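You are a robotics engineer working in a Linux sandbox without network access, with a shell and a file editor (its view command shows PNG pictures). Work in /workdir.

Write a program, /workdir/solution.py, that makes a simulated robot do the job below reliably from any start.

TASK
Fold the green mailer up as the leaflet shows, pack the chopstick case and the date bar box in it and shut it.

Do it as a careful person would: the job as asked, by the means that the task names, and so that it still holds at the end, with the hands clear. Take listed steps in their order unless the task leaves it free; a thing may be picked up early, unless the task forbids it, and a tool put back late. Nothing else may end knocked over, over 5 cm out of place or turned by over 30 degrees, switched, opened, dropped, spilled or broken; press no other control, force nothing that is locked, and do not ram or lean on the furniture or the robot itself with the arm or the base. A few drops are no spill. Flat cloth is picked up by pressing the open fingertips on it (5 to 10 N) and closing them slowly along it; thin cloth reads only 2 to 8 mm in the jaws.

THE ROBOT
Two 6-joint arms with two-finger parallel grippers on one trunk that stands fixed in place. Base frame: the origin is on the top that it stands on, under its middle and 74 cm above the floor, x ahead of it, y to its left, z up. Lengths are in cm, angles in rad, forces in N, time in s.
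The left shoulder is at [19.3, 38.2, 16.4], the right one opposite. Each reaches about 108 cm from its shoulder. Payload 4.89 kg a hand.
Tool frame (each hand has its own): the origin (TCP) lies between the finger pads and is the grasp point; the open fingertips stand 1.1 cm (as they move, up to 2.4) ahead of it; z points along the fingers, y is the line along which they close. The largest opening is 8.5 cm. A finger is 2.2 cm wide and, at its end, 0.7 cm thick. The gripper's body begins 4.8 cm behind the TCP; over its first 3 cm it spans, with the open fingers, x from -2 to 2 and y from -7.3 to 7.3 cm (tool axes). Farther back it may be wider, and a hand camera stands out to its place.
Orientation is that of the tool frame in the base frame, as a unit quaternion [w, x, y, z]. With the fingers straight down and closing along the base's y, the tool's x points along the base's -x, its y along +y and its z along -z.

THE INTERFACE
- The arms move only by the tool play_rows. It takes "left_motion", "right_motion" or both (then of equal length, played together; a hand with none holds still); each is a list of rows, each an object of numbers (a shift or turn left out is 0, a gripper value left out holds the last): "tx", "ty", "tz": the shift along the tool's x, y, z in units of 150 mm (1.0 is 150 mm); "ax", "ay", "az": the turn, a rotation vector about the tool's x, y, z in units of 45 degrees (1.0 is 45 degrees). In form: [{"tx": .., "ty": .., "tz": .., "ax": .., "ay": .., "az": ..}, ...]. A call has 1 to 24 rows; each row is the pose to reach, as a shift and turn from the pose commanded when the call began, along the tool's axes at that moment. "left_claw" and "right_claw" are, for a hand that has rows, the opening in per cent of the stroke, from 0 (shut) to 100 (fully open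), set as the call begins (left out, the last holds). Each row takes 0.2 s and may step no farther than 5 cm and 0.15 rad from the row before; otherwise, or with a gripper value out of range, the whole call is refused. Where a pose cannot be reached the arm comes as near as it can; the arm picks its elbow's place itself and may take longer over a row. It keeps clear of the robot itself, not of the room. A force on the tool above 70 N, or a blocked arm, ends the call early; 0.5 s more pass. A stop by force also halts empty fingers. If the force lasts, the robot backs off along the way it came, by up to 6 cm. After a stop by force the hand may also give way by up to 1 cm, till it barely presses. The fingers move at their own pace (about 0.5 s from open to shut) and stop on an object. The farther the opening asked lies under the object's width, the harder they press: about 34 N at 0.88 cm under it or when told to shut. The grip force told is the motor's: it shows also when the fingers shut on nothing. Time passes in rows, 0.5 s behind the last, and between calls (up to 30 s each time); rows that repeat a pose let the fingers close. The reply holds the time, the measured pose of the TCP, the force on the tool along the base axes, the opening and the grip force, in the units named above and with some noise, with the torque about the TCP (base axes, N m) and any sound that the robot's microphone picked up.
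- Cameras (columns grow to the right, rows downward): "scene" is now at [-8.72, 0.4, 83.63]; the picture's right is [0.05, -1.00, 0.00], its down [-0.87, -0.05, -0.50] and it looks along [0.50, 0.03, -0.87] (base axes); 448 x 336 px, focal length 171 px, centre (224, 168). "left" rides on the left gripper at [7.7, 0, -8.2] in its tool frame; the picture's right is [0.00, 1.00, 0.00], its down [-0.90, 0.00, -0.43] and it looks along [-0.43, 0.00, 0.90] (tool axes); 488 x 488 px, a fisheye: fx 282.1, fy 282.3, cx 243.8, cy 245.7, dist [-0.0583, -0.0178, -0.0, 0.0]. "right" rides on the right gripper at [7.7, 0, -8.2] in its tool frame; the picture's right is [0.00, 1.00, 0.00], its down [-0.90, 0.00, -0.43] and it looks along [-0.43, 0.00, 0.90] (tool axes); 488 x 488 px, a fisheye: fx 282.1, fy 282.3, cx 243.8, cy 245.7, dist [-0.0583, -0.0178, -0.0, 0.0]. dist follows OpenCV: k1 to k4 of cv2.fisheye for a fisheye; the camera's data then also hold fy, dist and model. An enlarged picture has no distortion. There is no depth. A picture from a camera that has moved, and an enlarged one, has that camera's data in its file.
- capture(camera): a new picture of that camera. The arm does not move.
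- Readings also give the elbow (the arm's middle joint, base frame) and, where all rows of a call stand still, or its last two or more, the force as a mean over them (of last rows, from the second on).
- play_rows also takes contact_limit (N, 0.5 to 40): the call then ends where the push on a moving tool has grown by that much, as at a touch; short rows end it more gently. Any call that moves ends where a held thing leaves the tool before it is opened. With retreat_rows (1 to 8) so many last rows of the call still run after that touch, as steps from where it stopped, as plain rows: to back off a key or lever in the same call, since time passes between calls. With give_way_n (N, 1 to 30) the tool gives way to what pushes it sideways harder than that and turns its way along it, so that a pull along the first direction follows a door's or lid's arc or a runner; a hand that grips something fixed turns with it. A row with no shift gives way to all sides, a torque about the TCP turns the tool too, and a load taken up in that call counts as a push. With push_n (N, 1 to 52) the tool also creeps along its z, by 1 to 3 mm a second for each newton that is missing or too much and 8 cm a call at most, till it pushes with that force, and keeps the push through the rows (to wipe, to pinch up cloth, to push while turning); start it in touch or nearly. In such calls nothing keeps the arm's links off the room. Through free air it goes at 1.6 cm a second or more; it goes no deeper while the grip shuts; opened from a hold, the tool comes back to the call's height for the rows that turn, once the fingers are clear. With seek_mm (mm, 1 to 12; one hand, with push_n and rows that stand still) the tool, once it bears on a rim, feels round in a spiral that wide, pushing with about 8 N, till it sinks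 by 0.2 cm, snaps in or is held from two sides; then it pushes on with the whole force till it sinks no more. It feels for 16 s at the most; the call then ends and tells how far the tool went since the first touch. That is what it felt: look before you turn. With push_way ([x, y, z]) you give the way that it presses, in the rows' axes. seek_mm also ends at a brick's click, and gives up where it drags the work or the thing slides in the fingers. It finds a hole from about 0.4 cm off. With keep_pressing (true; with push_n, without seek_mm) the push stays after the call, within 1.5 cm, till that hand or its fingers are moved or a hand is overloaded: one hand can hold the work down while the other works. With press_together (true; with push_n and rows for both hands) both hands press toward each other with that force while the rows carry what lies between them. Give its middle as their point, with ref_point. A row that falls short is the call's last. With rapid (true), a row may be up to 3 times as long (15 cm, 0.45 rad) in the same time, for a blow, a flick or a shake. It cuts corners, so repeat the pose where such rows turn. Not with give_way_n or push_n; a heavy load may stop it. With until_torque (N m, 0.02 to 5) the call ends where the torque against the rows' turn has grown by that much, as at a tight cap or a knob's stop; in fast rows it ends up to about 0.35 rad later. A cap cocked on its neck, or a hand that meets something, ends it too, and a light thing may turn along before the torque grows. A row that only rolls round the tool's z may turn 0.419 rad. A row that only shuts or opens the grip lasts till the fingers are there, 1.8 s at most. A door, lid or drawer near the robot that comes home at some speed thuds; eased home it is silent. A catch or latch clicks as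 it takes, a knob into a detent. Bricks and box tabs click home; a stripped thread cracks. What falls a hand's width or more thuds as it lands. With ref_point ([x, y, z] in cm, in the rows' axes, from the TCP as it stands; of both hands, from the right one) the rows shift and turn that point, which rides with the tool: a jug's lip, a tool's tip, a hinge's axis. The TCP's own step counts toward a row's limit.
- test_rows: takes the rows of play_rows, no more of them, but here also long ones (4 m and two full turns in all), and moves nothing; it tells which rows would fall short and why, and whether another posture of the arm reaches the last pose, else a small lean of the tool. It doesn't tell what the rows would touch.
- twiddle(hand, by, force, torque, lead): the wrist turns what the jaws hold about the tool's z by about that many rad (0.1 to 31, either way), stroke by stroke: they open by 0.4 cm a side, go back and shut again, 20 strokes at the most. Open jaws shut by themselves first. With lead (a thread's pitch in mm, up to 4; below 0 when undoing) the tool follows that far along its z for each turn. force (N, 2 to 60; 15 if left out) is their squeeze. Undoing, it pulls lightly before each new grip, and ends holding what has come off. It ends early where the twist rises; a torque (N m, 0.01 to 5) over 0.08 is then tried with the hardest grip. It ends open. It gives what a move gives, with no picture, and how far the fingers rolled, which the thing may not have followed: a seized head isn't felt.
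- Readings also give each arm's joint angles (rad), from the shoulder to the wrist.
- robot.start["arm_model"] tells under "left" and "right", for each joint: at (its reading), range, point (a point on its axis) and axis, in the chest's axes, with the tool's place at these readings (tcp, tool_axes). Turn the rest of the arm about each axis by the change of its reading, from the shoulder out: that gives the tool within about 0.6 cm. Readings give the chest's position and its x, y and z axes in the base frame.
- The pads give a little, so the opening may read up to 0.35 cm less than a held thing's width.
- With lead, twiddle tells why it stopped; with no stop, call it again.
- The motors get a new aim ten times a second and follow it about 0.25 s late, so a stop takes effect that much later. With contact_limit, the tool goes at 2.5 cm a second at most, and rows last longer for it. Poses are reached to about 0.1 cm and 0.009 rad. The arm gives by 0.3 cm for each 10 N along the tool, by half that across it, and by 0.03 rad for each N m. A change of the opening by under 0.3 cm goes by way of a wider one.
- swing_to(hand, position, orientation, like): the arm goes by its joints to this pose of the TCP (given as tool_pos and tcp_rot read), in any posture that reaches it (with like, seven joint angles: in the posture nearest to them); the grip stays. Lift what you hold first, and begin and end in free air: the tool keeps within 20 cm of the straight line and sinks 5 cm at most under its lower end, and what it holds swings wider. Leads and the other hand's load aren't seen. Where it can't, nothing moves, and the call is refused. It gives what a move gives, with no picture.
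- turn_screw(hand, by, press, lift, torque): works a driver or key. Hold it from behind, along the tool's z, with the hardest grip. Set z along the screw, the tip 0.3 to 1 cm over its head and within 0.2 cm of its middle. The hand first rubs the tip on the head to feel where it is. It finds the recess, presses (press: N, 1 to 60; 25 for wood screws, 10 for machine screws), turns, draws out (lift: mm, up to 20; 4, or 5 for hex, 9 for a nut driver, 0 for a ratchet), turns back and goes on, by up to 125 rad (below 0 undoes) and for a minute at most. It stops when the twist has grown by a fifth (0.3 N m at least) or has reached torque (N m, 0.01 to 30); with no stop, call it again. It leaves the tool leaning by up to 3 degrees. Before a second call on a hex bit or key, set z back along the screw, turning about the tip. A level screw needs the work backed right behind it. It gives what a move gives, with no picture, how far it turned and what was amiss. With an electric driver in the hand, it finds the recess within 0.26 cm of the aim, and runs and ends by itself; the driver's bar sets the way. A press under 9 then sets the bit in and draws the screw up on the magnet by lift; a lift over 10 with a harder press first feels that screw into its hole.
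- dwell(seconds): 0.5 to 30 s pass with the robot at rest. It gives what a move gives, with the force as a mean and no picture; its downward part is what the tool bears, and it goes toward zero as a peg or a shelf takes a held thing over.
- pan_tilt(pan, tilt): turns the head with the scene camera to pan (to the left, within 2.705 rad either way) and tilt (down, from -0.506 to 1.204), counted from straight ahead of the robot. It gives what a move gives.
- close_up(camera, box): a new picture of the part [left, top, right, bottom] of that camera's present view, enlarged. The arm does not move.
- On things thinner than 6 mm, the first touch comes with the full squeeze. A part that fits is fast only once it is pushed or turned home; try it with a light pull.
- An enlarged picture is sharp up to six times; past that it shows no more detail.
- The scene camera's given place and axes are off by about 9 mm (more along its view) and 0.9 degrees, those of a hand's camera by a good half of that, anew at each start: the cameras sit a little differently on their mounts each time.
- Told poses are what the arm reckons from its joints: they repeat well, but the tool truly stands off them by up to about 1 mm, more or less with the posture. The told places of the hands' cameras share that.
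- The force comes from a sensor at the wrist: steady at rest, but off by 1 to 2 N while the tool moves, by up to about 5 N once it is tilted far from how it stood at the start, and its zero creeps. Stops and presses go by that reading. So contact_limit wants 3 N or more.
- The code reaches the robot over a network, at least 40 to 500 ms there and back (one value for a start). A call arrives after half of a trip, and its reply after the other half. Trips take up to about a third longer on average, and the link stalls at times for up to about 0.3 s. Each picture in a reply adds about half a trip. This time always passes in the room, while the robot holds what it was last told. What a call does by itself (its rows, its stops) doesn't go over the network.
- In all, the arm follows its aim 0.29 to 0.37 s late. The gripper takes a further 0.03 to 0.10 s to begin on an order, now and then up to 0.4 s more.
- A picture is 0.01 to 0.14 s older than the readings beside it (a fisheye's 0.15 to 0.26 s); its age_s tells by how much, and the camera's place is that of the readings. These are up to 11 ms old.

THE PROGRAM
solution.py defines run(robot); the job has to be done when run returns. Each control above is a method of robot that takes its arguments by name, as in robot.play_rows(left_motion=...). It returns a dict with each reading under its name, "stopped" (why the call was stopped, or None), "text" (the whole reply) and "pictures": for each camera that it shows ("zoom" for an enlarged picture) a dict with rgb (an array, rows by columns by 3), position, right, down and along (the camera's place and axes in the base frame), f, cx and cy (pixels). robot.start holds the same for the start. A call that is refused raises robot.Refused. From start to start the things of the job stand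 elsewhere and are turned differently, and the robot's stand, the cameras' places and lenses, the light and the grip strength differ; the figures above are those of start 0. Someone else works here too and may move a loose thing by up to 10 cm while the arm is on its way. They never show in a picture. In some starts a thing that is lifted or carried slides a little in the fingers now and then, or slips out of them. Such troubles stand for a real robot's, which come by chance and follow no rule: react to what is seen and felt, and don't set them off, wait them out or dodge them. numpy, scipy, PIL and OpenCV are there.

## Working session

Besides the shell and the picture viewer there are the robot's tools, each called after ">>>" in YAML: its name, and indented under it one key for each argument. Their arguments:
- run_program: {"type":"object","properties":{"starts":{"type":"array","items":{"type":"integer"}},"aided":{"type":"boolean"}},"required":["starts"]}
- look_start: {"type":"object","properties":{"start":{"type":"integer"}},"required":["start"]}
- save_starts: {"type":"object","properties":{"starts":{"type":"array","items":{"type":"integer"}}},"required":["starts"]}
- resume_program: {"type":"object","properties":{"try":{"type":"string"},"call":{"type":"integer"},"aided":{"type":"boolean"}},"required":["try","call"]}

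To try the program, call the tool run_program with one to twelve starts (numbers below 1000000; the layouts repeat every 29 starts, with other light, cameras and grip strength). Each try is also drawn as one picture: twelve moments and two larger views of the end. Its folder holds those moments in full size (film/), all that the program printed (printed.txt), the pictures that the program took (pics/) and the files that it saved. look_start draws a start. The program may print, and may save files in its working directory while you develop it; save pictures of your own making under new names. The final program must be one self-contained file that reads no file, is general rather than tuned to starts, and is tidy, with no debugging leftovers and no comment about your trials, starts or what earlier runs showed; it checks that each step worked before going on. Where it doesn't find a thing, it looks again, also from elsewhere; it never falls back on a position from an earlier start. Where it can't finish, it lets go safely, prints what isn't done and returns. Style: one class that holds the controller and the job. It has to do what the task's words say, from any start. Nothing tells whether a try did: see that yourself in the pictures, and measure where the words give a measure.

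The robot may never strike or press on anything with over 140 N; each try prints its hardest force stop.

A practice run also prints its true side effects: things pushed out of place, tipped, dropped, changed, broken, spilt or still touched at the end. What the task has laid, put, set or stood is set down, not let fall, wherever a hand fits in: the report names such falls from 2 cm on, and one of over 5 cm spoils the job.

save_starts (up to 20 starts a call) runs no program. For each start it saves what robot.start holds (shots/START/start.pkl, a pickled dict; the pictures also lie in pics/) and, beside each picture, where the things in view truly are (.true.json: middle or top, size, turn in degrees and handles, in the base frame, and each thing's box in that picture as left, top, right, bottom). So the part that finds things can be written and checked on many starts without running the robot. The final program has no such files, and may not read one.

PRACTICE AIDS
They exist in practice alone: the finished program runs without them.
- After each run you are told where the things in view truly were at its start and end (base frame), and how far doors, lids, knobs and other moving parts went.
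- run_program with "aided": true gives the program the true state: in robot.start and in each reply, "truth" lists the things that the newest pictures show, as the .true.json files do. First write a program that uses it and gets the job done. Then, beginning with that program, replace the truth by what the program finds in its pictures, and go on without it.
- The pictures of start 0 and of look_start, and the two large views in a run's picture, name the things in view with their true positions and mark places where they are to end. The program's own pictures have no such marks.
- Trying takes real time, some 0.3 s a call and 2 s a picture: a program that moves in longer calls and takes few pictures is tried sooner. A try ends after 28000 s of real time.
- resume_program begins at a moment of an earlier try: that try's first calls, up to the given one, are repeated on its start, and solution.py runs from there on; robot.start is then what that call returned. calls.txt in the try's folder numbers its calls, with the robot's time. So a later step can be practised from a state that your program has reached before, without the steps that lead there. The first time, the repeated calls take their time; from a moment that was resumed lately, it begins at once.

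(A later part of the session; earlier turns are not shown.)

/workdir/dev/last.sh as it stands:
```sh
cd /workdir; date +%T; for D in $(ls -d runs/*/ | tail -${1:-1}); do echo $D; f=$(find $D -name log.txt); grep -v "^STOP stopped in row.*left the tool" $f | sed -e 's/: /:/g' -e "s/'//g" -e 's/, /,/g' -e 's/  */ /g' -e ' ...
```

```bash
cd /workdir; bash dev/last.sh 1 220
```

```text
17:27:32
runs/035_start0/
 t=363 M ([29.6,0.1,0.2],92.0,0) {fw:85.5,lfe:89.5,liw:89.6,low:89.6,lwt:89.8,rbe:89.6,rfe:89.5,riw:87.4,rlw:1.1,row:89.6,rwt:92.0} []
 est [0. 0.] 0.0
 t=363 M ([29.6,0.1,0.2],92.0,0) {fw:85.5,rlw:1.1} [([-36.4,10.4,1.0],145.0,0),([33.7,9.3,1.0],45.0,0)]
 item date bar box [19.1,33.5,1.0] 45.0
19 left hand would fall short:row 14,15,16,17,18,19 (row 14:the arm would meet the robots body; short by 0.4 cm and 0.035 rad; no clear posture reaches the last pose from here; it does with the t
model [-18.23 22.19 45.14] -3.0304389388923982
20 left hand would fall short:row 16,17,18,19,20 (row 16:the arm would meet the robots body; short by 0.4 cm and 0.035 rad; no clear posture reaches the last pose from here; it does with the tool 
model [-10.01 27.72 53.09] -3.0726763794508045
20 left hand would fall short:row 17,18,19,20 (row 17:the arm would meet the robots body; short by 1.3 cm and 0.157 rad; no clear posture reaches the last pose from here; it does with the tool turn
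20 left hand would fall short:row 18 (row 18:the arm would meet the robots body; short by 0.6 cm and 0.07 rad; another posture of the arm reaches the last pose)
20 left hand would fall short:row 17,18 (row 17:the arm would meet the robots body; short by 1.1 cm and 0.14 rad; another posture of the arm reaches the last pose)
20 left hand would fall short:row 18 (row 18:the arm would meet the robots body; short by 0.7 cm and 0.087 rad; another posture of the arm reaches the last pose)
the item is out of reach
 t=368 M ([29.6,0.1,0.2],92.0,0) {fw:85.5,rlw:1.1} [([-36.4,10.4,1.0],145.0,0),([33.7,9.3,1.0],45.0,0)]
 item chopstick case [20.5,-36.6,1.0] 145.0
19 right hand would fall short:row 17,18,19 (row 17:the arm would meet the robots body; short by 1.5 cm and 0.14 rad; no clear posture reaches the last pose from here; it does with the tool turned b
model [-15.24 -26.14 49.64] 3.0011975330393237
19 right hand would fall short:row 19 (row 19:the arm would meet the robots body; short by 2.5 cm and 0.0 rad; no clear posture reaches the last pose from here; it does with the tool turned by [-0.157
model [-6.86 -32.07 55.69] 3.0024103605746078
20 every row is in reach
take right 50 -1 [0.82 -0.57 -0.]
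gripped r tip [-37.27 9.06 1.21] err [0.14 0.08 0.07] F [-1.58 0.66 0.3] w 3.38
 t=382 M ([29.6,0.1,0.2],92.0,0) {fw:85.5,rlw:1.1} [([-28.9,1.9,1.0],179.0,0),([33.7,9.3,1.0],45.0,0)]
 item chopstick case [28.7,-28.8,1.0] 179.0
7 every row is in reach
take right 25 -1 [1. -0.02 -0.]
gripped r tip [-28.8 1.92 0.85] err [0.05 0.02 0.09] F [-0.12 -0.7 0.4] w 3.38
set r tip [0.05 -1.52 1.3] err [0.06 -0.11 0.04] F [-0.65 1.42 -0.4] w 3.38
 t=393 M ([29.6,0.1,0.2],92.0,0) {bw:88.1,fw:85.5} [([0.0,-1.5,1.4],92.0,5),([33.7,9.3,1.0],45.0,0)]
out r tip [0.02 -2.64 10.11] err [0.05 -0.14 0.06] F [-0.55 1.42 -0.6] w 3.92
 t=395 M ([29.7,0.1,0.2],92.0,0) {bw:88.1,fw:85.5} [([0.0,-1.6,1.3],92.0,0),([33.7,9.3,1.0],45.0,0)]
 t=402 M ([29.7,0.1,0.2],92.0,0) {fw:85.5,rlw:1.1} [([0.0,-1.6,1.3],92.0,0),([33.7,9.3,1.0],45.0,0)]
 est [29.6 0.1] 92.0
side held l tip [10.02 -1.51 4.17] err [0.02 -0.02 -0.] F [-0.39 0.21 1.1] w 0.97
 t=411 M ([35.0,0.2,0.2],92.0,0) {bw:88.0,fw:85.5,rlw:1.1} []
 est [29.7 0.1] 92.0
flap pinched r tip [-3.91 6.86 21.04] err [0.09 -0.05 0.01] F [0.71 0.28 0.1] w 0.32
flap over r tip [-3.89 5. 19.14] err [0.09 -0.2 0.06] F [-3.92 -3.37 -0.5] w 0.29
 t=420 M ([35.0,0.2,0.2],92.0,0) {bw:88.0,fw:85.5,lid:1.2,rlw:1.1,tf:98.1} []
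 t=428 M ([35.0,0.2,0.2],92.0,0) {bw:88.0,fw:85.5,lid:1.4,rlw:1.1,tf:53.5} []
 t=438 M ([35.0,0.1,0.2],92.0,0) {fw:85.4,rlw:1.1,tf:53.5} []
 est [35. 0.2] 92.0
wings pinched l tip [11.98 6.73 14.66] err [-0.02 0.04 0.03] F [0.12 0.5 -0.6] w 0.29
 r tip [-11.91 6.64 14.68] err [0.09 -0.05 0.05] F [0.45 1.29 -0.2] w 0.29
 t=453 M ([35.0,0.2,0.2],92.0,0) {lid:1.2,tf:53.5} []
wings in l tip [8.94 2.71 14.18] err [0.02 -0.01 0.] F [1.62 0.54 2.4] w 0.29
 r tip [-8.9 2.63 14.2] err [0.01 -0.08 0.02] F [-2.63 -0.71 0.3] w 0.29
 t=458 M ([35.2,0.2,0.2],92.0,0) {llw:95.4,lid:9.9,rlw:96.2,tf:53.5} []
lid 36 l tip [8.92 -0.29 11.55] err [0. -0.01 0.02] F [2.48 -0.49 4.8] w 0.29
 r tip [-8.93 -0.35 11.6] err [-0.04 -0.08 0.07] F [-3.59 0.43 0.3] w 0.29
 t=460 M ([34.8,0.1,0.2],92.0,0) {llw:95.3,lid:34.8,rlw:95.9,tf:53.5} []
lid down l tip [8.98 -1.33 9.2] err [-0.01 0.06 0.03] F [1.75 -1.36 5.] w 0.29
 r tip [-9.05 -1.47 9.24] err [-0.04 -0.08 0.08] F [-3.02 -0.59 -0.6] w 0.32
 t=462 M ([34.7,0.0,0.2],92.0,0) {llw:93.9,lid:52.8,rlw:93.7,tf:53.5} []
 t=467 M ([34.7,0.1,0.2],92.0,0) {fw:85.4,llw:87.1,lid:35.7,rlw:87.1} []
 t=468 M ([34.7,0.1,0.2],92.0,0) {fw:85.4,llw:87.1,rlw:87.1,tf:53.5} []
 t=473 M ([34.7,0.1,0.2],92.0,0) {fw:85.4,llw:87.1,rlw:87.1,tf:53.5} []
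 est [35. 0.1] 92.0
stop l tip [0. 7.81 4.48] err [-0.01 -0.06 -0.02] F [2.12 0.43 -0.9] w 0.0
flap r tip [0.01 -4.76 12.94] err [0. -0.12 0.21] F [-1.78 -5.04 5.4] w 6.12
 t=485 M ([34.4,0.0,0.2],92.0,0) {bw:91.1,fw:85.4,llw:87.2,lid:37.2,rlw:87.3,tf:106.1} []
flap r tip [0.08 -2.26 12.86] err [0.06 -0.87 1.56] F [-3.5 -22.79 33.3] w 6.73
 t=487 M ([34.3,0.1,0.7],92.0,5) {bw:91.1,fw:85.4,llw:87.4,lid:38.4,rlw:87.5,tf:92.1} []
tucked r tip [0.1 -3.34 10.17] err [0.08 -1.02 1.23] F [-2.95 -27.21 25.3] w 6.77
 t=489 M ([34.3,0.1,0.8],92.0,6) {bw:91.1,fw:85.4,llw:88.3,lid:54.1,rlw:88.3,tf:92.5} []
 t=492 M ([34.4,0.0,0.2],91.0,0) {bw:91.0,fw:85.4,llw:87.2,lid:36.5,rlw:87.2,tf:58.3} []
press r tip [-0.03 -2.69 8.24] err [-0.02 0.21 -0.2] F [-1.11 -0.36 1.8] w 4.93
 t=496 M ([34.5,-0.1,0.2],92.0,0) {bw:91.1,fw:85.4,llw:88.5,lid:61.4,rlw:88.2,tf:122.1} []
press r tip [-0.03 -3.02 7.38] err [-0.02 -0.03 -0.05] F [0.41 -5.52 4.2] w 4.79
 t=497 M ([34.4,-0.1,0.2],92.0,0) {bw:91.1,fw:85.4,llw:88.6,lid:66.0,rlw:88.6,tf:120.4} []
press r tip [-0.01 -3.04 7.15] err [-0. -0.05 0.05] F [-0.32 -6.29 4.4] w 4.79
 t=498 M ([34.4,-0.1,0.2],92.0,0) {bw:91.1,fw:85.4,llw:88.6,lid:67.1,rlw:88.6,tf:120.9} []
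press r tip [0.01 -3.12 6.76] err [0.02 -0.13 -0.01] F [-0.23 -6.6 4.8] w 4.82
 t=499 M ([34.4,-0.1,0.2],92.0,0) {bw:91.1,fw:85.4,llw:88.6,lid:68.7,rlw:88.6,tf:121.9} []
 t=506 M ([34.4,-0.1,0.2],92.0,0) {bw:90.9,fw:85.4,llw:88.0,lid:44.3,rlw:88.0,tf:99.4} []
 t=520 M ([34.5,-0.4,0.2],91.0,0) {llw:88.0,lid:44.9,rlw:88.1,tf:71.4} []
336 520.3 s capture
```

```bash
cd /workdir; ls; cat dev/core.py
```

```text
dev
pics
runs
shots
solution.py
start0
tmp
import cv2
import numpy as np
from scipy.optimize import least_squares
from scipy.spatial.transform import Rotation

HANDS = ("left", "right")
UP = np.array([0.0, 0.0, 1.0])
DOWN = -UP
STROKE = 8.5
CLEAR_OF_FOOT = 34.0
ELBOW_BACK = -20.0
SHUT_TIP = np.array([0.0, 0.0, 2.4])


def unit(v):
    v = np.asarray(v, float)
    return v / np.linalg.norm(v)


def spin(axis, angle):
    return Rotation.from_rotvec(unit(axis) * angle).as_matrix()


def rotvec(R):
    return Rotation.from_matrix(R).as_rotvec()


def axes(z, x):
    """Tool axes with the fingers along z and the camera's side as near to x as can be."""
    z = unit(z)
    x = unit(np.asarray(x, float) - z * np.dot(x, z))
    return np.column_stack([x, np.cross(z, x), z])


def tip_ahead(width):
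    """How far the fingertips stand ahead of the TCP at this opening."""
    return 1.1 + 0.94 * (np.sqrt(5.706 ** 2 - (width / 2 - 0.51) ** 2) - 4.3)


def line(a, b, step=4.8, turn=0.14, roll=None):
    """Poses from a (left out) to b; roll picks the way round the tool's own z."""
    tilt = np.cross(a[1][:, 2], b[1][:, 2])
    size = np.arctan2(np.linalg.norm(tilt), a[1][:, 2] @ b[1][:, 2])
    tilt = tilt / (np.linalg.norm(tilt) + 1e-12) * size
    rest = (Rotation.from_rotvec(tilt).as_matrix() @ a[1]).T @ b[1]
    twist = np.arctan2(rest[1, 0], rest[0, 0])
    if roll:
        twist -= 2 * np.pi * np.sign(twist)
    n = int(max(1, np.ceil(max(np.linalg.norm(b[0] - a[0]) / step, np.hypot(size, twist) / turn) - 1e-6)))
    return [(a[0] + (b[0] - a[0]) * t, Rotation.from_rotvec(tilt * t).as_matrix() @ a[1] @ spin(UP, twist * t))
            for t in np.arange(1, n + 1) / n]


class Job:
    def __init__(self, robot):
        self.robot = robot
        self.reply = robot.start
        self.model = robot.start.get("arm_model")
        self.chest = np.array(robot.start["chest position"], float)
        self.aim = {h: self.pose(h) for h in HANDS}
        self.place = np.zeros(3)

    # ---- the arms

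    def pose(self, hand):
        w, x, y, z = self.reply[hand + "_tcp_rot"]
        return np.array(self.reply[hand + "_tool_pos"], float), Rotation.from_quat([x, y, z, w]).as_matrix()

    def force(self, hand):
        return np.array(self.reply[hand + "_contact_force"], float)

    def forward(self, hand, joints):
        """The TCP's pose, and each joint's point and axis, at these joint angles."""
        m = self.model[hand]
        R, t, points, ways = np.eye(3), self.chest.copy(), [], []
        for angle, at, point, axis in zip(joints, m["at"], np.array(m["point"]), np.array(m["axis"])):
            points.append(R @ point + t)
            ways.append(R @ axis)
            if axis.any():
                turn = cv2.Rodrigues(unit(axis) * (angle - at))[0]
                R, t = R @ turn, t + R @ (point - turn @ point)
        return R @ m["tcp"] + t, R @ np.array(m["tool_axes"]).T, np.array(points), np.array(ways)

    def inverse(self, hand, pose, joints):
        joints = np.array(joints, float)
        for _ in range(12):
            p, R, points, ways = self.forward(hand, joints)
            miss = np.r_[pose[0] - p, 30 * rotvec(pose[1] @ R.T)]
            if np.linalg.norm(miss) < 0.05:
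                break
            J = np.hstack([np.cross(ways, p - points), 30 * ways]).T
            joints += np.clip(J.T @ np.linalg.solve(J @ J.T + 0.3 * np.eye(6), miss), -0.4, 0.4)
        return joints

    def route(self, hand, stops, step=4.8):
        """Poses through these stops, rolling the way that the wrist's range allows."""
        path, last, joints = [], self.aim[hand], self.reply[hand + "_joint angles"]
        for stop in stops:
            options = []
            for roll in (False, True):
                leg, q = line(last, stop, step, roll=roll), joints
                for pose in leg:
                    q = self.inverse(hand, pose, q)
                options.append((abs(q[6]), leg, q))
                if abs(q[6]) < 2.95:
                    break
            _, leg, joints = min(options, key=lambda o: o[0])
            path, last = path + leg, stop
        return path

    def rows(self, hand, poses):
        p0, R0 = self.aim[hand]
        keys = ("tx", "ty", "tz", "ax", "ay", "az")
        return [dict(zip(keys, map(float, np.r_[R0.T @ (p - p0) / 15, rotvec(R0.T @ R) / (np.pi / 4)])))
                for p, R in poses]

    def play(self, paths, widths=None, **options):
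        """Play paths (hand: poses) together. False if a stop or the arm's reach ended them."""
        todo = {}
        for hand, path in paths.items():
            todo[hand], last = [], self.aim[hand]
            for pose in path:
                todo[hand] += line(last, pose, 4.95, 0.148)
                last = pose
        count = max(map(len, todo.values()))
        todo = {h: p + p[-1:] * (count - len(p)) for h, p in todo.items()}
        claws = {h + "_claw": float(np.clip(100 * w / STROKE, 0, 100)) for h, w in (widths or {}).items()}
        while count:
            n = min(count, 20 if count > 24 else 24)
            while any(np.linalg.norm(rotvec(self.aim[h][1].T @ R)) > 2.9 for h in todo for _, R in todo[h][:n]):
                n -= 1
            motion = {h + "_motion": self.rows(h, p[:n]) for h, p in todo.items()}
            self.reply = self.robot.play_rows(**motion, **claws, **options)
            stopped = self.reply["stopped"]
            short = [h for h in todo if any(k.startswith(h + " hand out of reach") for k in self.reply)]
            self.note(stopped, short)
            meant = dict(self.aim)
            for h in HANDS:
                if stopped or h in short:
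                    self.aim[h] = self.pose(h)
                elif h in todo:
                    self.aim[h] = todo[h][n - 1]
            if stopped and "left the tool" in stopped:
                near = lambda h: min(range(n), key=lambda k: np.linalg.norm(todo[h][k][0] - self.aim[h][0]))
                rest = {h: todo[h][min(near(h) + 1, count - 1):] if h in todo else [meant[h]] for h in HANDS}
                return self.play(rest, **options)
            if stopped or short:
                return False
            todo, count, claws = {h: p[n:] for h, p in todo.items()}, count - n, {}
        return True

    def move(self, hand, *stops, width=None, step=4.8, **options):
        return self.play({hand: self.route(hand, stops, step)}, None if width is None else {hand: width}, **options)

    def over(self, hand, pose, height):
        """Poses that go up to a height, round the arm's own foot and down to this pose."""
        foot = np.array(self.model[hand]["point"][0][:2]) + self.chest[:2]
        ends = [(np.r_[p[:2], max(p[2], height)], R) for p, R in (self.aim[hand], pose)]
        rise = self.route(hand, ends[:1]) if ends[0][0][2] > self.aim[hand][0][2] else []
        across = self.route(hand, ends)[max(len(rise), 1):]
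        radii = [np.linalg.norm(p[:2] - foot) for p, _ in ends]
        for k, (p, R) in enumerate(across):
            least = min(np.interp(k + 1, [0, len(across)], radii), CLEAR_OF_FOOT)
            out = p[:2] - foot
            across[k] = np.r_[foot + unit(out) * max(np.linalg.norm(out), least), p[2]], R
        return rise + across + (line(ends[1], pose) if ends[1][0][2] > pose[0][2] else [])

    def within_reach(self, hand, path):
        """Whether the arm can follow these poses with its elbow clear of the wall behind."""
        joints = self.reply[hand + "_joint angles"]
        for pose in path:
            joints = self.inverse(hand, pose, joints)
            if self.forward(hand, joints)[2][3, 0] < ELBOW_BACK or abs(joints[6]) > 3.0:
                print('model', self.forward(hand, joints)[2][3], joints[6]); return False
        picks = np.unique(np.linspace(0, len(path) - 1, 20).round().astype(int))
        rows = self.rows(hand, [path[k] for k in picks])
        text = self.robot.test_rows(**{hand + "_motion": rows})["text"]; print(len(picks), text[:200])
        return "fall short" not in text

    def settle(self, hand):
        """In free air, make up for what the arm stands off its aim."""
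        goal, (p, R) = self.aim[hand], self.pose(hand)
        if np.linalg.norm(p - goal[0]) < 0.12 and np.linalg.norm(rotvec(R.T @ goal[1])) < 0.012:
            return True
        self.aim[hand] = p, R
        return self.play({hand: [goal]})

    def hop(self, hand, pose, height=14.0, width=None):
        return self.play({hand: self.over(hand, pose, height)}, None if width is None else {hand: width}) and self.settle(hand)

    def note(self, stopped, short):
        pass

    # ---- the mailer's frame: u along its length, v toward the lid, z up from the table

    @property
    def frame(self):
        return spin(UP, self.place[2])

    def at(self, point):
        return np.r_[self.place[:2], 0.0] + self.frame @ np.asarray(point, float)

    def local(self, point):
        return self.frame.T @ (point - np.r_[self.place[:2], 0.0])

    def tool(self, point, R, part=SHUT_TIP):
        """The TCP's pose that puts this part of the tool on a point, all in the mailer's frame."""
        R = self.frame @ R
        return self.at(point) - R @ np.asarray(part, float), R
```

```bash
cd /workdir; cat dev/steps.py
```

```text
CARD = 0.3
GIVE = 0.035
PACK_LEAN = 25
HALF_U, HALF_V, WALL, LID = 10.33, 6.4, 6.7, 12.5
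U, V = np.array([1.0, 0.0, 0.0]), np.array([0.0, 1.0, 0.0])


class Trouble(Exception):
    """A step did not come out as it should."""


def arc(a, b, step):
    return np.radians(np.linspace(a, b, int(np.ceil(abs(b - a) / step)) + 1))


def leaning(u, v, camera):
    """Tool axes with the wrist leaning by these degrees toward u and v."""
    return axes(-np.array([np.tan(np.radians(u)), np.tan(np.radians(v)), 1.0]), camera)


class Steps(Job):
    def hand(self, side):
        """The hand on this side (+1 or -1 along u) of the mailer."""
        return HANDS[int(side * np.sin(self.place[2]) < 0)]

    def must(self, done, what):
        if not done:
            raise Trouble(what)

    def run(self, hand, poses, width=None):
        self.must(self.play({hand: list(poses)}, None if width is None else {hand: width}), "a move was cut short")

    def reach(self, hand, pose, height=14.0, width=None):
        self.must(self.hop(hand, pose, height, width), "a move was cut short")

    def wait(self, seconds):
        self.reply = self.robot.dwell(seconds=seconds)

    def push(self, hand):
        return self.frame.T @ self.force(hand)

    def rise(self, hand, height, width=None):
        p, R = self.aim[hand]
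        self.run(hand, [(np.r_[p[:2], max(p[2], height)], R)], width)

    def park(self, side):
        self.reach(self.hand(side), self.tool((22 * side, -8, 14), axes(DOWN, side * U)))

    def hold_down(self, hand, u, v, camera, width, force=26.0, height=14.0):
        R, tip = axes(DOWN, camera), (0, 0, tip_ahead(width))
        self.reach(hand, self.tool((u, v, CARD + 0.6), R, tip), height, width)
        idle = self.push(hand)[2]
        self.must(self.move(hand, self.tool((u, v, CARD - 0.04 * force), R, tip), step=0.28), "the press was cut short")
        self.must(self.push(hand)[2] - idle > 0.6 * force, "nothing is under the holding fingers")

    def pry(self, hand, hinge, out, length, force, top=60, height=14.0):
        """Lift a flat panel by the friction of the shut fingers on its edge."""
        R = axes(DOWN, out)
        at = lambda r, z: self.tool(np.asarray(hinge, float) + out * (r + 1.1) + UP * z, R)
        self.reach(hand, at(length + 0.8, 0.5), height, 0)
        idle, r = self.push(hand) @ out, length - 0.1
        self.run(hand, [at(length + 0.75, 0.25), at(length + 0.6, 0.05), at(length + 0.4, -0.05), at(length + 0.15, -0.05), at(r, -0.05)])
        for _ in range(5):
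            missing = force - (self.push(hand) @ out - idle)
            if abs(missing) < 0.15 * force:
                break
            r -= GIVE * missing
            self.run(hand, [at(r, -0.05)])
        self.must(abs(missing) < 0.3 * force, "the panel's edge was not felt")
        off = r + GIVE * (force - missing) - length
        self.place[:2] += (self.frame @ out)[:2] * off
        r -= off
        self.run(hand, [at(r * np.cos(a), r * np.sin(a) - 0.03) for a in np.radians([2, 5, 9, 14, 20, 27, 35, 43, 51, 60]) * top / 60])
        self.f(hand, 'pried off %.2f' % off)
        a = np.radians(top)
        self.run(hand, [at((length + 0.6) * np.cos(a), (length + 0.6) * np.sin(a)), at(length + 0.7, length * np.sin(a))])

    def handle(self, u, slope=0.0, wall=90.0, camera=-U):
        """The pinch on the front wall, with the base sloping up from the back crease."""
        b, w = np.radians([slope, wall])
        along = np.array([0, -np.cos(w), np.sin(w)])
        return self.tool(np.array([u, HALF_V * (1 - 2 * np.cos(b)), 0.15 + 2 * HALF_V * np.sin(b)]) + 3.85 * along, axes(-along, camera))

    def pinch_front(self, side):
        hand, R = self.hand(side), axes(DOWN, side * U)
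        pad = lambda a, gap=0.0: self.tool((4 * side, -HALF_V - WALL * np.cos(a) - 0.15 * np.sin(a) - gap + 2.5, min(WALL * np.sin(a) - 1.1, 4.0)), R, (0, 0, tip_ahead(5)))
        self.reach(hand, pad(np.radians(20), 0.6), 9.0, 5)
        self.run(hand, [pad(a) for a in arc(20, 70, 8)] + [self.handle(4 * side, camera=side * U)])
        self.run(hand, [self.aim[hand]] * 3, 0)

    def slide(self, side, place, slope=1.5):
        start, poses = self.place.copy(), []
        way = np.asarray(place, float) - start
        n = int(np.ceil(max(np.linalg.norm(way[:2]) / 1.2, abs(way[2]) / 0.04, 1)))
        for k in range(n + 1):
            self.place = start + way * k / n
            poses.append(self.handle(4 * side, slope, camera=side * U))
        self.run(self.hand(side), poses)

    def raise_back(self, side):
        grip, free = self.hand(side), self.hand(-side)
        handle = lambda slope: self.handle(4 * side, slope, camera=side * U)
        self.run(grip, [handle(0)])
        self.hold_down(free, -5.5 * side, 10.4, V, 6)
        self.run(grip, [handle(a) for a in np.linspace(0, 76, 17)]); self.f(grip, 'base up'); self.truth()
        self.wait(3)
        self.run(grip, [handle(a) for a in np.linspace(76, 30, 8)]); self.f(grip, 'base 30')
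        self.rise(free, 14); self.truth()
        self.slide(side, self.place + [8.5, 0, 0], 30)
        R = leaning(0, 25, -side * U)
        front = R[:, 1] * np.sign(-R[1, 1])

        def behind(angle, gap=0.0):
            a = np.radians(angle)
            return self.tool(np.array([-12.6 * side, HALF_V + 16 * np.cos(a) + 0.15 * np.sin(a), 0.15 + 16 * np.sin(a)]) - front * (0.75 + gap), R)
        self.reach(free, behind(16, 3.2), 20, 0)
        self.run(grip, [handle(a) for a in np.linspace(30, 0, 8)]); self.f(grip, 'base 0'); self.truth()
        self.run(free, [behind(16, g) for g in (2, 1, 0)]); self.f(free, 'behind')
        lid = np.linspace(16, 90, 18)
        slopes = np.interp(lid, [16, 30, 45, 65, 90], [0, 10, 25, 38, 45])
        self.must(self.play({free: [behind(a) for a in lid], grip: [handle(a) for a in slopes]}), "a move was cut short")
        self.f(grip, 'V'); self.f(free); self.truth()
        self.wait(6)
        self.run(grip, [handle(a) for a in np.linspace(45, 1.5, 8)])
        self.run(free, [behind(a) for a in np.linspace(90, 52, 6)]); self.truth()
        p, R = self.aim[free]
        self.run(free, [(p + self.frame @ U * -9 * side, R)])

    def fold_front(self, side):
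        hand, R = self.hand(side), axes(DOWN, -V)
        self.run(hand, [self.handle(4 * side, camera=side * U)])
        self.hold_down(self.hand(-side), -5 * side, 3, -V, 6, 26)
        self.run(hand, [self.aim[hand]] * 2, 5)

        def against(a):
            if a <= np.pi / 2:
                return self.tool((6 * side, -HALF_V - WALL * np.cos(a) - 0.15 * np.sin(a) - 1.1, WALL * np.sin(a) - 1.0), R)
            return self.tool((6 * side, -HALF_V - 5.7 * np.cos(a) - 0.15 * np.sin(a) - 1.1, 0.15 + 5.7 * np.sin(a) - 0.15 * np.cos(a)), R)
        self.reach(hand, against(np.radians(22)), 11, 0)
        self.run(hand, [against(a) for a in arc(22, 144, 10)]); self.f(hand, 'over'); self.truth()
        self.wait(8)
        self.run(hand, [against(a) for a in arc(144, 60, 15)])

    def tuck_ear(self, side, end):
        """Sweep an ear (end: -1 front, +1 back) round its crease till it lies against its wall."""
        hand = self.hand(side)
        turns = [0, 30, 60, 90, 120, 145, 170]
        if end < 0:
            keys = [[84, 84, 84, 82, 76, 68, 64], [4.6] * 7, [0, 8, 15, 22, 25, 18, 10], [35, 33, 22, 5, -8, -18, -15]]
        else:
            keys = [[84, 84, 84, 80, 72, 62, 56], [5.2, 5, 4.8, 4.6, 4.6, 4.6, 4.6], [27, 28, 28, 25, 25, 18, 10], [-20, -18, -14, -8, -10, -18, -15]]

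        def finger(turn, gap=0.0):
            wall, radius, lean_u, lean_v = (np.interp(turn, turns, k) for k in keys)
            a, t = np.radians([wall, turn])
            up, inward = np.array([0, end * np.cos(a), np.sin(a)]), np.array([0, -end * np.sin(a), np.cos(a)])
            back = side * U * np.sin(t) - inward * np.cos(t)
            point = np.array([10 * side, HALF_V * end, 0.15]) + radius * (side * U * np.cos(t) + inward * np.sin(t))
            point += up * max(1.4 - point[2], 0.3) / up[2]
            R = leaning(side * lean_u, end * lean_v, side * U)
            return self.tool(point + back * (0.15 + 1.1 * abs(back @ R[:, 0]) + 0.75 * abs(back @ R[:, 1]) + gap), R)
        p, R = finger(0, 3.4 if end > 0 else 2.6)
        outside = self.tool((18.5 * side, 10.8, 2), leaning(10 * side, -20, side * U)) if end > 0 else (p + self.frame @ (V * -1.5 + UP * 0.6), R)
        self.reach(hand, outside, 12, 0); self.dbg(hand, 'outside')
        self.run(hand, [(p + UP * 0.6, R), finger(0, 1)]); self.dbg(hand, 'behind')
        for part in np.array_split(np.linspace(0, 160, 14), 4 if self.fine else 1):
            self.run(hand, [finger(t) for t in part]); self.dbg(hand, 'ear %.0f' % part[-1])
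        self.wait(3)
        R = leaning(side * 12, 0, side * U)
        self.run(hand, [finger(145), self.tool((5.4 * side, 1.8 * end, 2), R), self.tool((4.4 * side, 0.5 * end, 2), R), self.tool((5.5 * side, 0, 9), R)]); self.dbg(hand, 'out')

    def against(self, hinge, out, length, angle):
        """The shut fingers, upright, against a panel that stands at this angle."""
        a = np.radians(angle)
        r, z = (length * np.cos(a), length * np.sin(a) - 1) if angle <= 90 else ((length - 1) * np.cos(a), 0.15 + (length - 1) * np.sin(a) - 0.4 * np.cos(a))
        return self.tool(np.asarray(hinge, float) + out * (r + 0.15 * np.sin(a) + 1.1) + UP * z, axes(DOWN, out))

    def raise_side(self, side):
        hand, out = self.hand(side), side * U
        self.pry(hand, 17.72 * out, out, 6.6, 9, height=12)
        inner = lambda angle: self.against(17.72 * out - V, out, 6.6, angle)
        self.run(hand, [inner(a) for a in np.linspace(18, 180, 18)])
        self.wait(3)
        self.run(hand, [inner(a) for a in np.linspace(180, 70, 6)])
        self.pry(hand, HALF_U * out, out, 7.5, 7, height=0)
        outer = lambda angle: self.against(HALF_U * out - V, out, 7.4, angle)
        self.run(hand, [outer(a) for a in np.linspace(20, 89, 8)]); self.f(hand, 'outer'); self.truth(hand)
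        self.wait(2)
        self.run(hand, [self.tool(out * 19 + UP * 6.5, axes(DOWN, out))]); self.truth(hand)

    def nudge_front(self, side):
        hand, R = self.hand(side), axes(DOWN, -V)
        at = lambda v: self.tool((6 * side, v - 1.25, 4.6), R)
        self.reach(hand, at(-10.2), 12, 0)
        self.run(hand, [at(v) for v in (-9, -8, -7.2, -6.6, -6.2, -6.2, -6.2, -6.2, -6.2, -7, -8)])

    def hold_back_wall(self, side, rest=62.0):
        hand = self.hand(side)

        def ear(wall, back=0.0):
            a = np.radians(wall)
            up, inward = np.array([0, np.cos(a), np.sin(a)]), np.array([0, -np.sin(a), np.cos(a)])
            R = leaning(0, 76 - wall, -V)
            return self.tool(np.array([10 * side, HALF_V, 0.15]) + 4.0 * inward + 0.15 * up - back * R[:, 2], R)
        self.reach(hand, ear(rest, 7), 14, 3)
        self.run(hand, [ear(rest, 3.5), ear(rest)])
        self.run(hand, [ear(rest)] * 3, 0); self.f(hand, 'ear pinched')
        idle = self.push(hand)[2]
        self.run(hand, [ear(a) for a in np.linspace(rest, 86, 7)] + [ear(86, -d) for d in (0.3, 0.6, 0.9)]); self.f(hand, 'ear up'); self.truth()

    def roll_side(self, side):
        hand = self.hand(side)

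        def straddle(u, z, lean, width, forward=16):
            """The outer finger's tip at u and z."""
            R = spin(U, np.radians(forward)) @ leaning(side * lean, 0, -V)
            return self.tool((side * u, 2.7, z), R, (0, side * np.sign(R[0, 1]) * width / 2, tip_ahead(width)))

        def raising(angle):
            a = np.radians(angle)
            return straddle(HALF_U + 5.7 * np.cos(a) + 0.15 * np.sin(a), 0.15 + 5.7 * np.sin(a), 14, 8.5)
        self.reach(hand, straddle(17.2, 3.4, 10, 8.5), 16, 8.5)
        self.run(hand, [raising(a) for a in (35, 45, 55, 65, 75, 83)] + [straddle(10.85, 6.1, 30, 8.5)])
        for width in (7.3, 6.1, 4.9):
            self.run(hand, [straddle(10.85, 6.1, 30, width)], width)
        self.run(hand, [straddle(10.75, z, lean, 4.9) for z, lean in ((6.0, 24), (5.8, 18), (5.4, 12), (4.8, 7), (4.2, 3), (3.6, 0))]); self.f(hand, 'down'); self.truth(hand)
        for width in (3.9, 2.9, 1.9, 1.0):
            self.run(hand, [straddle(10.55, 3.6, 0, width)], max(width - 1, 0))
        self.f(hand, 'shut'); self.truth(hand)
        self.run(hand, [straddle(10.9, 3.6, 0, 1.8)] * 2 + [straddle(10.9, z, 0, 1.8, lean) for z, lean in ((3.5, 25), (3.3, 34), (3.1, 42))], 1.8)
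        self.run(hand, [straddle(10.5, 3.1, 0, 1, 42)] * 3, 0.9); self.f(hand, 'leant'); self.truth(hand)
        for z in (2.5, 2.0, 1.6, 1.2, 0.8):
            self.run(hand, [straddle(10.5, z, 0, 1, 42)] * 2); self.f(hand, 'pushed'); self.truth(hand)
            if self.push(hand)[2] > 40 or 'heard' in self.reply: break
        for w in (1.4, 0, 1.4):
            if 'heard' in self.reply: break
            self.run(hand, [self.aim[hand]] * 3, w); self.f(hand, 'w'); self.truth(hand)
        p, R = self.aim[hand]
        self.run(hand, [(p + UP * GIVE * max(self.push(hand)[2] - 18, 0), R)]); self.f(hand, 'eased')

    def let_go(self, hand, width=2.5, way=9.0):
        """Ease off, open the jaws and draw the fingers straight back."""
        p, R = self.pose(hand)
        self.run(hand, [(p, R)])
        self.run(hand, [(p - R[:, 2] * d, R) for d in (0, 0, 0.5, 1.5, 4, way)], width)

    def grasps(self, size, centre, yaw):
        """Ways to take an item by its sides, as (hand, lean, camera, TCP pose), the best first."""
        length, width, _ = size
        near = HANDS[int(centre[1] < 0)]
        outward = unit(np.r_[centre - self.model[near]["point"][0][:2], 0])
        along = spin(UP, yaw) @ U
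        ways = sorted((along, -along), key=lambda way: -way @ (outward + 0.5 * U))
        for lean, shift, bank in ((PACK_LEAN, 0, 0), (40, 0, 0), (50, 0.5, 0), (50, 1, 10), (60, 1, 0), (60, 1, 16)):
            for way in ways[:1 if ways[1][0] < -0.6 else 2]:
                across = np.cross(UP, way)
                across *= np.sign(across @ outward)
                a, b = np.radians([lean, bank])
                back = way * np.sin(a) + np.cos(a) * (UP * np.cos(b) + across * np.sin(b))
                tip = np.r_[centre, 0.3 + 1.1 * np.sin(a) + (width / 2 + 1.5) * np.sin(b)] + way * shift * (length / 2 - 3.5)
                for camera in (-1, 1)[:2 if lean < 45 else 1]:
                    R = axes(-back, camera * way)
                    yield near, lean, camera, way, (tip + back * tip_ahead(width), R)

    def take(self, size, centre, yaw):
        for hand, lean, camera, way, (p, R) in self.grasps(size, centre, yaw):
            above = (p + UP * 4.5, R)
            if self.within_reach(hand, self.over(hand, above, 11) + line(above, (p, R))):
                break
        else:
            raise Trouble("the item is out of reach")
        print('take', hand, lean, camera, way)
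        self.reach(hand, above, 11, size[1] + 2.2)
        self.run(hand, [(p, R)])
        self.run(hand, [(p, R)] * 3, size[1] - 0.6); self.f(hand, 'gripped')
        self.must(abs(self.reply[hand + "_gripper_width"] - size[1]) < 0.5, "the item is not in the jaws")
        self.run(hand, [(p + UP * 1.5, R), above])
        return hand, lean, camera, way, (p, R)

    def pack(self, name, size, v, bank):
        for _ in range(3):
            centre, yaw = self.find(name)
            hand, lean, camera, way, (p, R) = self.take(size, centre, yaw)
            side = 1 if hand == self.hand(1) else -1
            if lean == PACK_LEAN:
                break
            turn = spin(UP, -np.arctan2(way[1], way[0]))
            p, R = self.at((29 * side, 2, 0)) + turn @ (p - np.r_[centre, 0]), turn @ R
            self.reach(hand, (p + UP * 3, R), 9)
            self.run(hand, [(p + UP * 0.8, R), (p + UP * 0.1, R)])
            self.run(hand, [(p + UP * 0.1, R)] * 2 + [(p + UP * 5, R)], size[1] + 2)
        R = spin(U, np.radians(-bank)) @ leaning(PACK_LEAN * side, 0, camera * side * U)
        low = CARD + 0.35 + 1.1 * np.sin(np.radians(PACK_LEAN)) + size[1] / 2 * np.sin(np.radians(bank))
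        at = lambda u, v, z: self.tool((u * side, v, z), R, (0, 0, tip_ahead(size[1])))
        self.reach(hand, at(17, -7, 10.5), 11)
        self.run(hand, [at(4, -4, 10.5), at(0, -1.8, 10), at(0, -1.6, 6), at(0, v, 3.4), at(0, v, low + 0.8), at(0, v, low)]); self.f(hand, 'set'); self.truth(hand)
        self.run(hand, [at(0, v, low)] * 3 + [at(0, v, 3.4), at(0, -1.6, 6), at(0, -2.5, 10)], size[1] + 0.5); self.f(hand, 'out'); self.truth(hand)
        return side

    def shove_back(self, side, width):
        hand, R = self.hand(side), leaning(PACK_LEAN * side, 0, -V)
        at = lambda v, z: self.tool((0, v - 1.1, z), R)
        self.reach(hand, self.tool((0, -6, 10), R), 10, 0)
        self.run(hand, [at(-3.3, 8), at(-3.3, 1.1)]); self.f(hand, 'before')
        self.run(hand, [at(v, 1.1) for v in np.linspace(-3.3, HALF_V - 0.4 - width, 6)]); self.f(hand, 'shoved')
        self.run(hand, [at(0, 1.3), at(-2, 4), at(-4, 10)]); self.truth(hand)

    def on_lid(self, shut, u, along, out=0.0):
        """A point by the lid, along it from its hinge and out from its inner face, and those two ways."""
        a = np.radians(shut)
        way, inward = np.array([0, -np.sin(a), np.cos(a)]), np.array([0, -np.cos(a), -np.sin(a)])
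        return np.array([u, HALF_V + 0.15, WALL + 0.15]) + along * way + out * inward, way, inward

    def hold_side(self, side):
        hand, R = self.hand(side), leaning(0, -24, -V)
        self.reach(hand, self.tool((10 * side, -3.6, 9), R), 14, 3.5)
        self.run(hand, [self.tool((10 * side, -1.5, 4.2), R)])
        self.run(hand, [self.aim[hand]] * 3, 0); self.f(hand, 'side held')

    def fold_flap(self, side, turn=100):
        hand = self.hand(side)

        def pinch(flap, shut=-1.5, radius=1.7):
            way = self.on_lid(shut + flap, 0, 0)[1]
            return self.tool(self.on_lid(shut, 4 * side, LID)[0] + radius * way, axes(-way, side * U))
        self.reach(hand, pinch(0, radius=7.5), 29, 5)
        self.run(hand, [pinch(0)])
        self.run(hand, [pinch(0)] * 3, 0); self.f(hand, 'flap pinched')
        self.run(hand, [pinch(a) for a in np.linspace(0, turn, 18)]); self.f(hand, 'flap over'); self.truth()
        self.wait(2)
        self.run(hand, [pinch(a) for a in np.linspace(turn, 55, 8)])
        self.let_go(hand, 3); self.truth()

    def both(self, poses, width=None):
        """Play poses (a function of the side) with both hands."""
        paths = {self.hand(side): self.route(self.hand(side), poses(side)) for side in (1, -1)}
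        self.must(self.play(paths, None if width is None else dict.fromkeys(HANDS, width)), "a move was cut short")

    def fold_wings(self, rest=-1, tilt=32, shut=54):
        def pinch(side, turn, shut=0.0, back=0.0):
            root, way, inward = self.on_lid(shut, 9.2 * side, 7.8)
            t, lean = np.radians([turn, tilt])
            wing = side * U * np.cos(t) + inward * np.sin(t)
            R = axes(-way * np.cos(lean) - wing * np.sin(lean), -wing)
            return self.tool(root + 2.8 * wing - back * R[:, 2], R)
        for side in (1, -1):
            self.reach(self.hand(side), pinch(side, 0, rest, 5.5), 20, 4)
        self.both(lambda side: [pinch(side, 0, rest)])
        self.both(lambda side: [pinch(side, 0, rest)] * 3, 0); self.f('left', 'wings pinched'); self.f('right'); self.truth()
        self.both(lambda side: [pinch(side, t, np.interp(t, [0, 96], [rest, 8])) for t in np.linspace(0, 96, 17)]); self.f('left', 'wings in'); self.f('right'); self.truth()
        self.both(lambda side: [pinch(side, 96, a) for a in np.linspace(8, 36, 6)]); self.f('left', 'lid 36'); self.f('right'); self.truth()
        self.both(lambda side: [pinch(side, 94, a) for a in np.linspace(36, shut, 5)]); self.f('left', 'lid down'); self.f('right'); self.truth()
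        self.wait(3)
        self.both(lambda side: [pinch(side, 94, shut)] * 3, 1.8); self.truth()
        self.both(lambda side: [pinch(side, 94, shut, d) for d in (2, 5, 9, 13)]); self.truth()

    def back_stop(self, side):
        hand, R = self.hand(side), leaning(30 * side, 0, V)
        self.reach(hand, self.tool((0, HALF_V + 3.2, 4.5), R), 24, 0)
        self.run(hand, [self.tool((0, HALF_V + 1.45, 4.5), R)]); self.f(hand, 'stop')

    def tuck_flap(self, side, shut=54):
        hand, width = self.hand(side), 6.0

        def jaws(flap, radius, lean, shut=shut, gap=0.0):
            _, way, inward = self.on_lid(shut + flap, 0, 0)
            R = leaning(0, -lean, side * U)
            point = self.on_lid(shut, 0, LID)[0] + radius * way - (0.15 + gap) * inward
            return self.tool(point, R, (0, -np.sign(R[1, 1]) * width / 2, tip_ahead(width)))
        self.reach(hand, jaws(45, 5, 42, gap=2), 22, width)
        for keys in ([(48, 5, 42), (56, 5, 42), (65, 5, 42), (74, 5, 42), (82, 4.8, 38)], [(90, 4.4, 32), (98, 4.0, 24), (106, 3.6, 14), (113, 3.2, 0)]):
            self.run(hand, [jaws(*k) for k in keys]); self.f(hand, 'flap'); self.truth()
        self.run(hand, [jaws(113, 3.2, a - shut, a) for a in np.linspace(shut, 70, 6)]); self.f(hand, 'tucked'); self.truth()
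        p, R = self.aim[hand]
        self.run(hand, [(p + self.frame @ (V * -d + UP * h), R) for d, h in ((0.7, 0.3), (1.4, 1), (2, 3), (2, 7))]); self.truth()
        R = leaning(0, -5, side * U)
        press = lambda a: self.tool(self.on_lid(a, 0, 9.5, -0.3)[0], R)
        self.run(hand, [press(45), press(55)], 0)
        for a in ((62, 70, 78, 84), (88, 90), (92,), (94,)):
            self.run(hand, [press(k) for k in a]); self.f(hand, 'press'); self.truth()
        self.wait(3)
        self.rise(hand, 16); self.truth()
```

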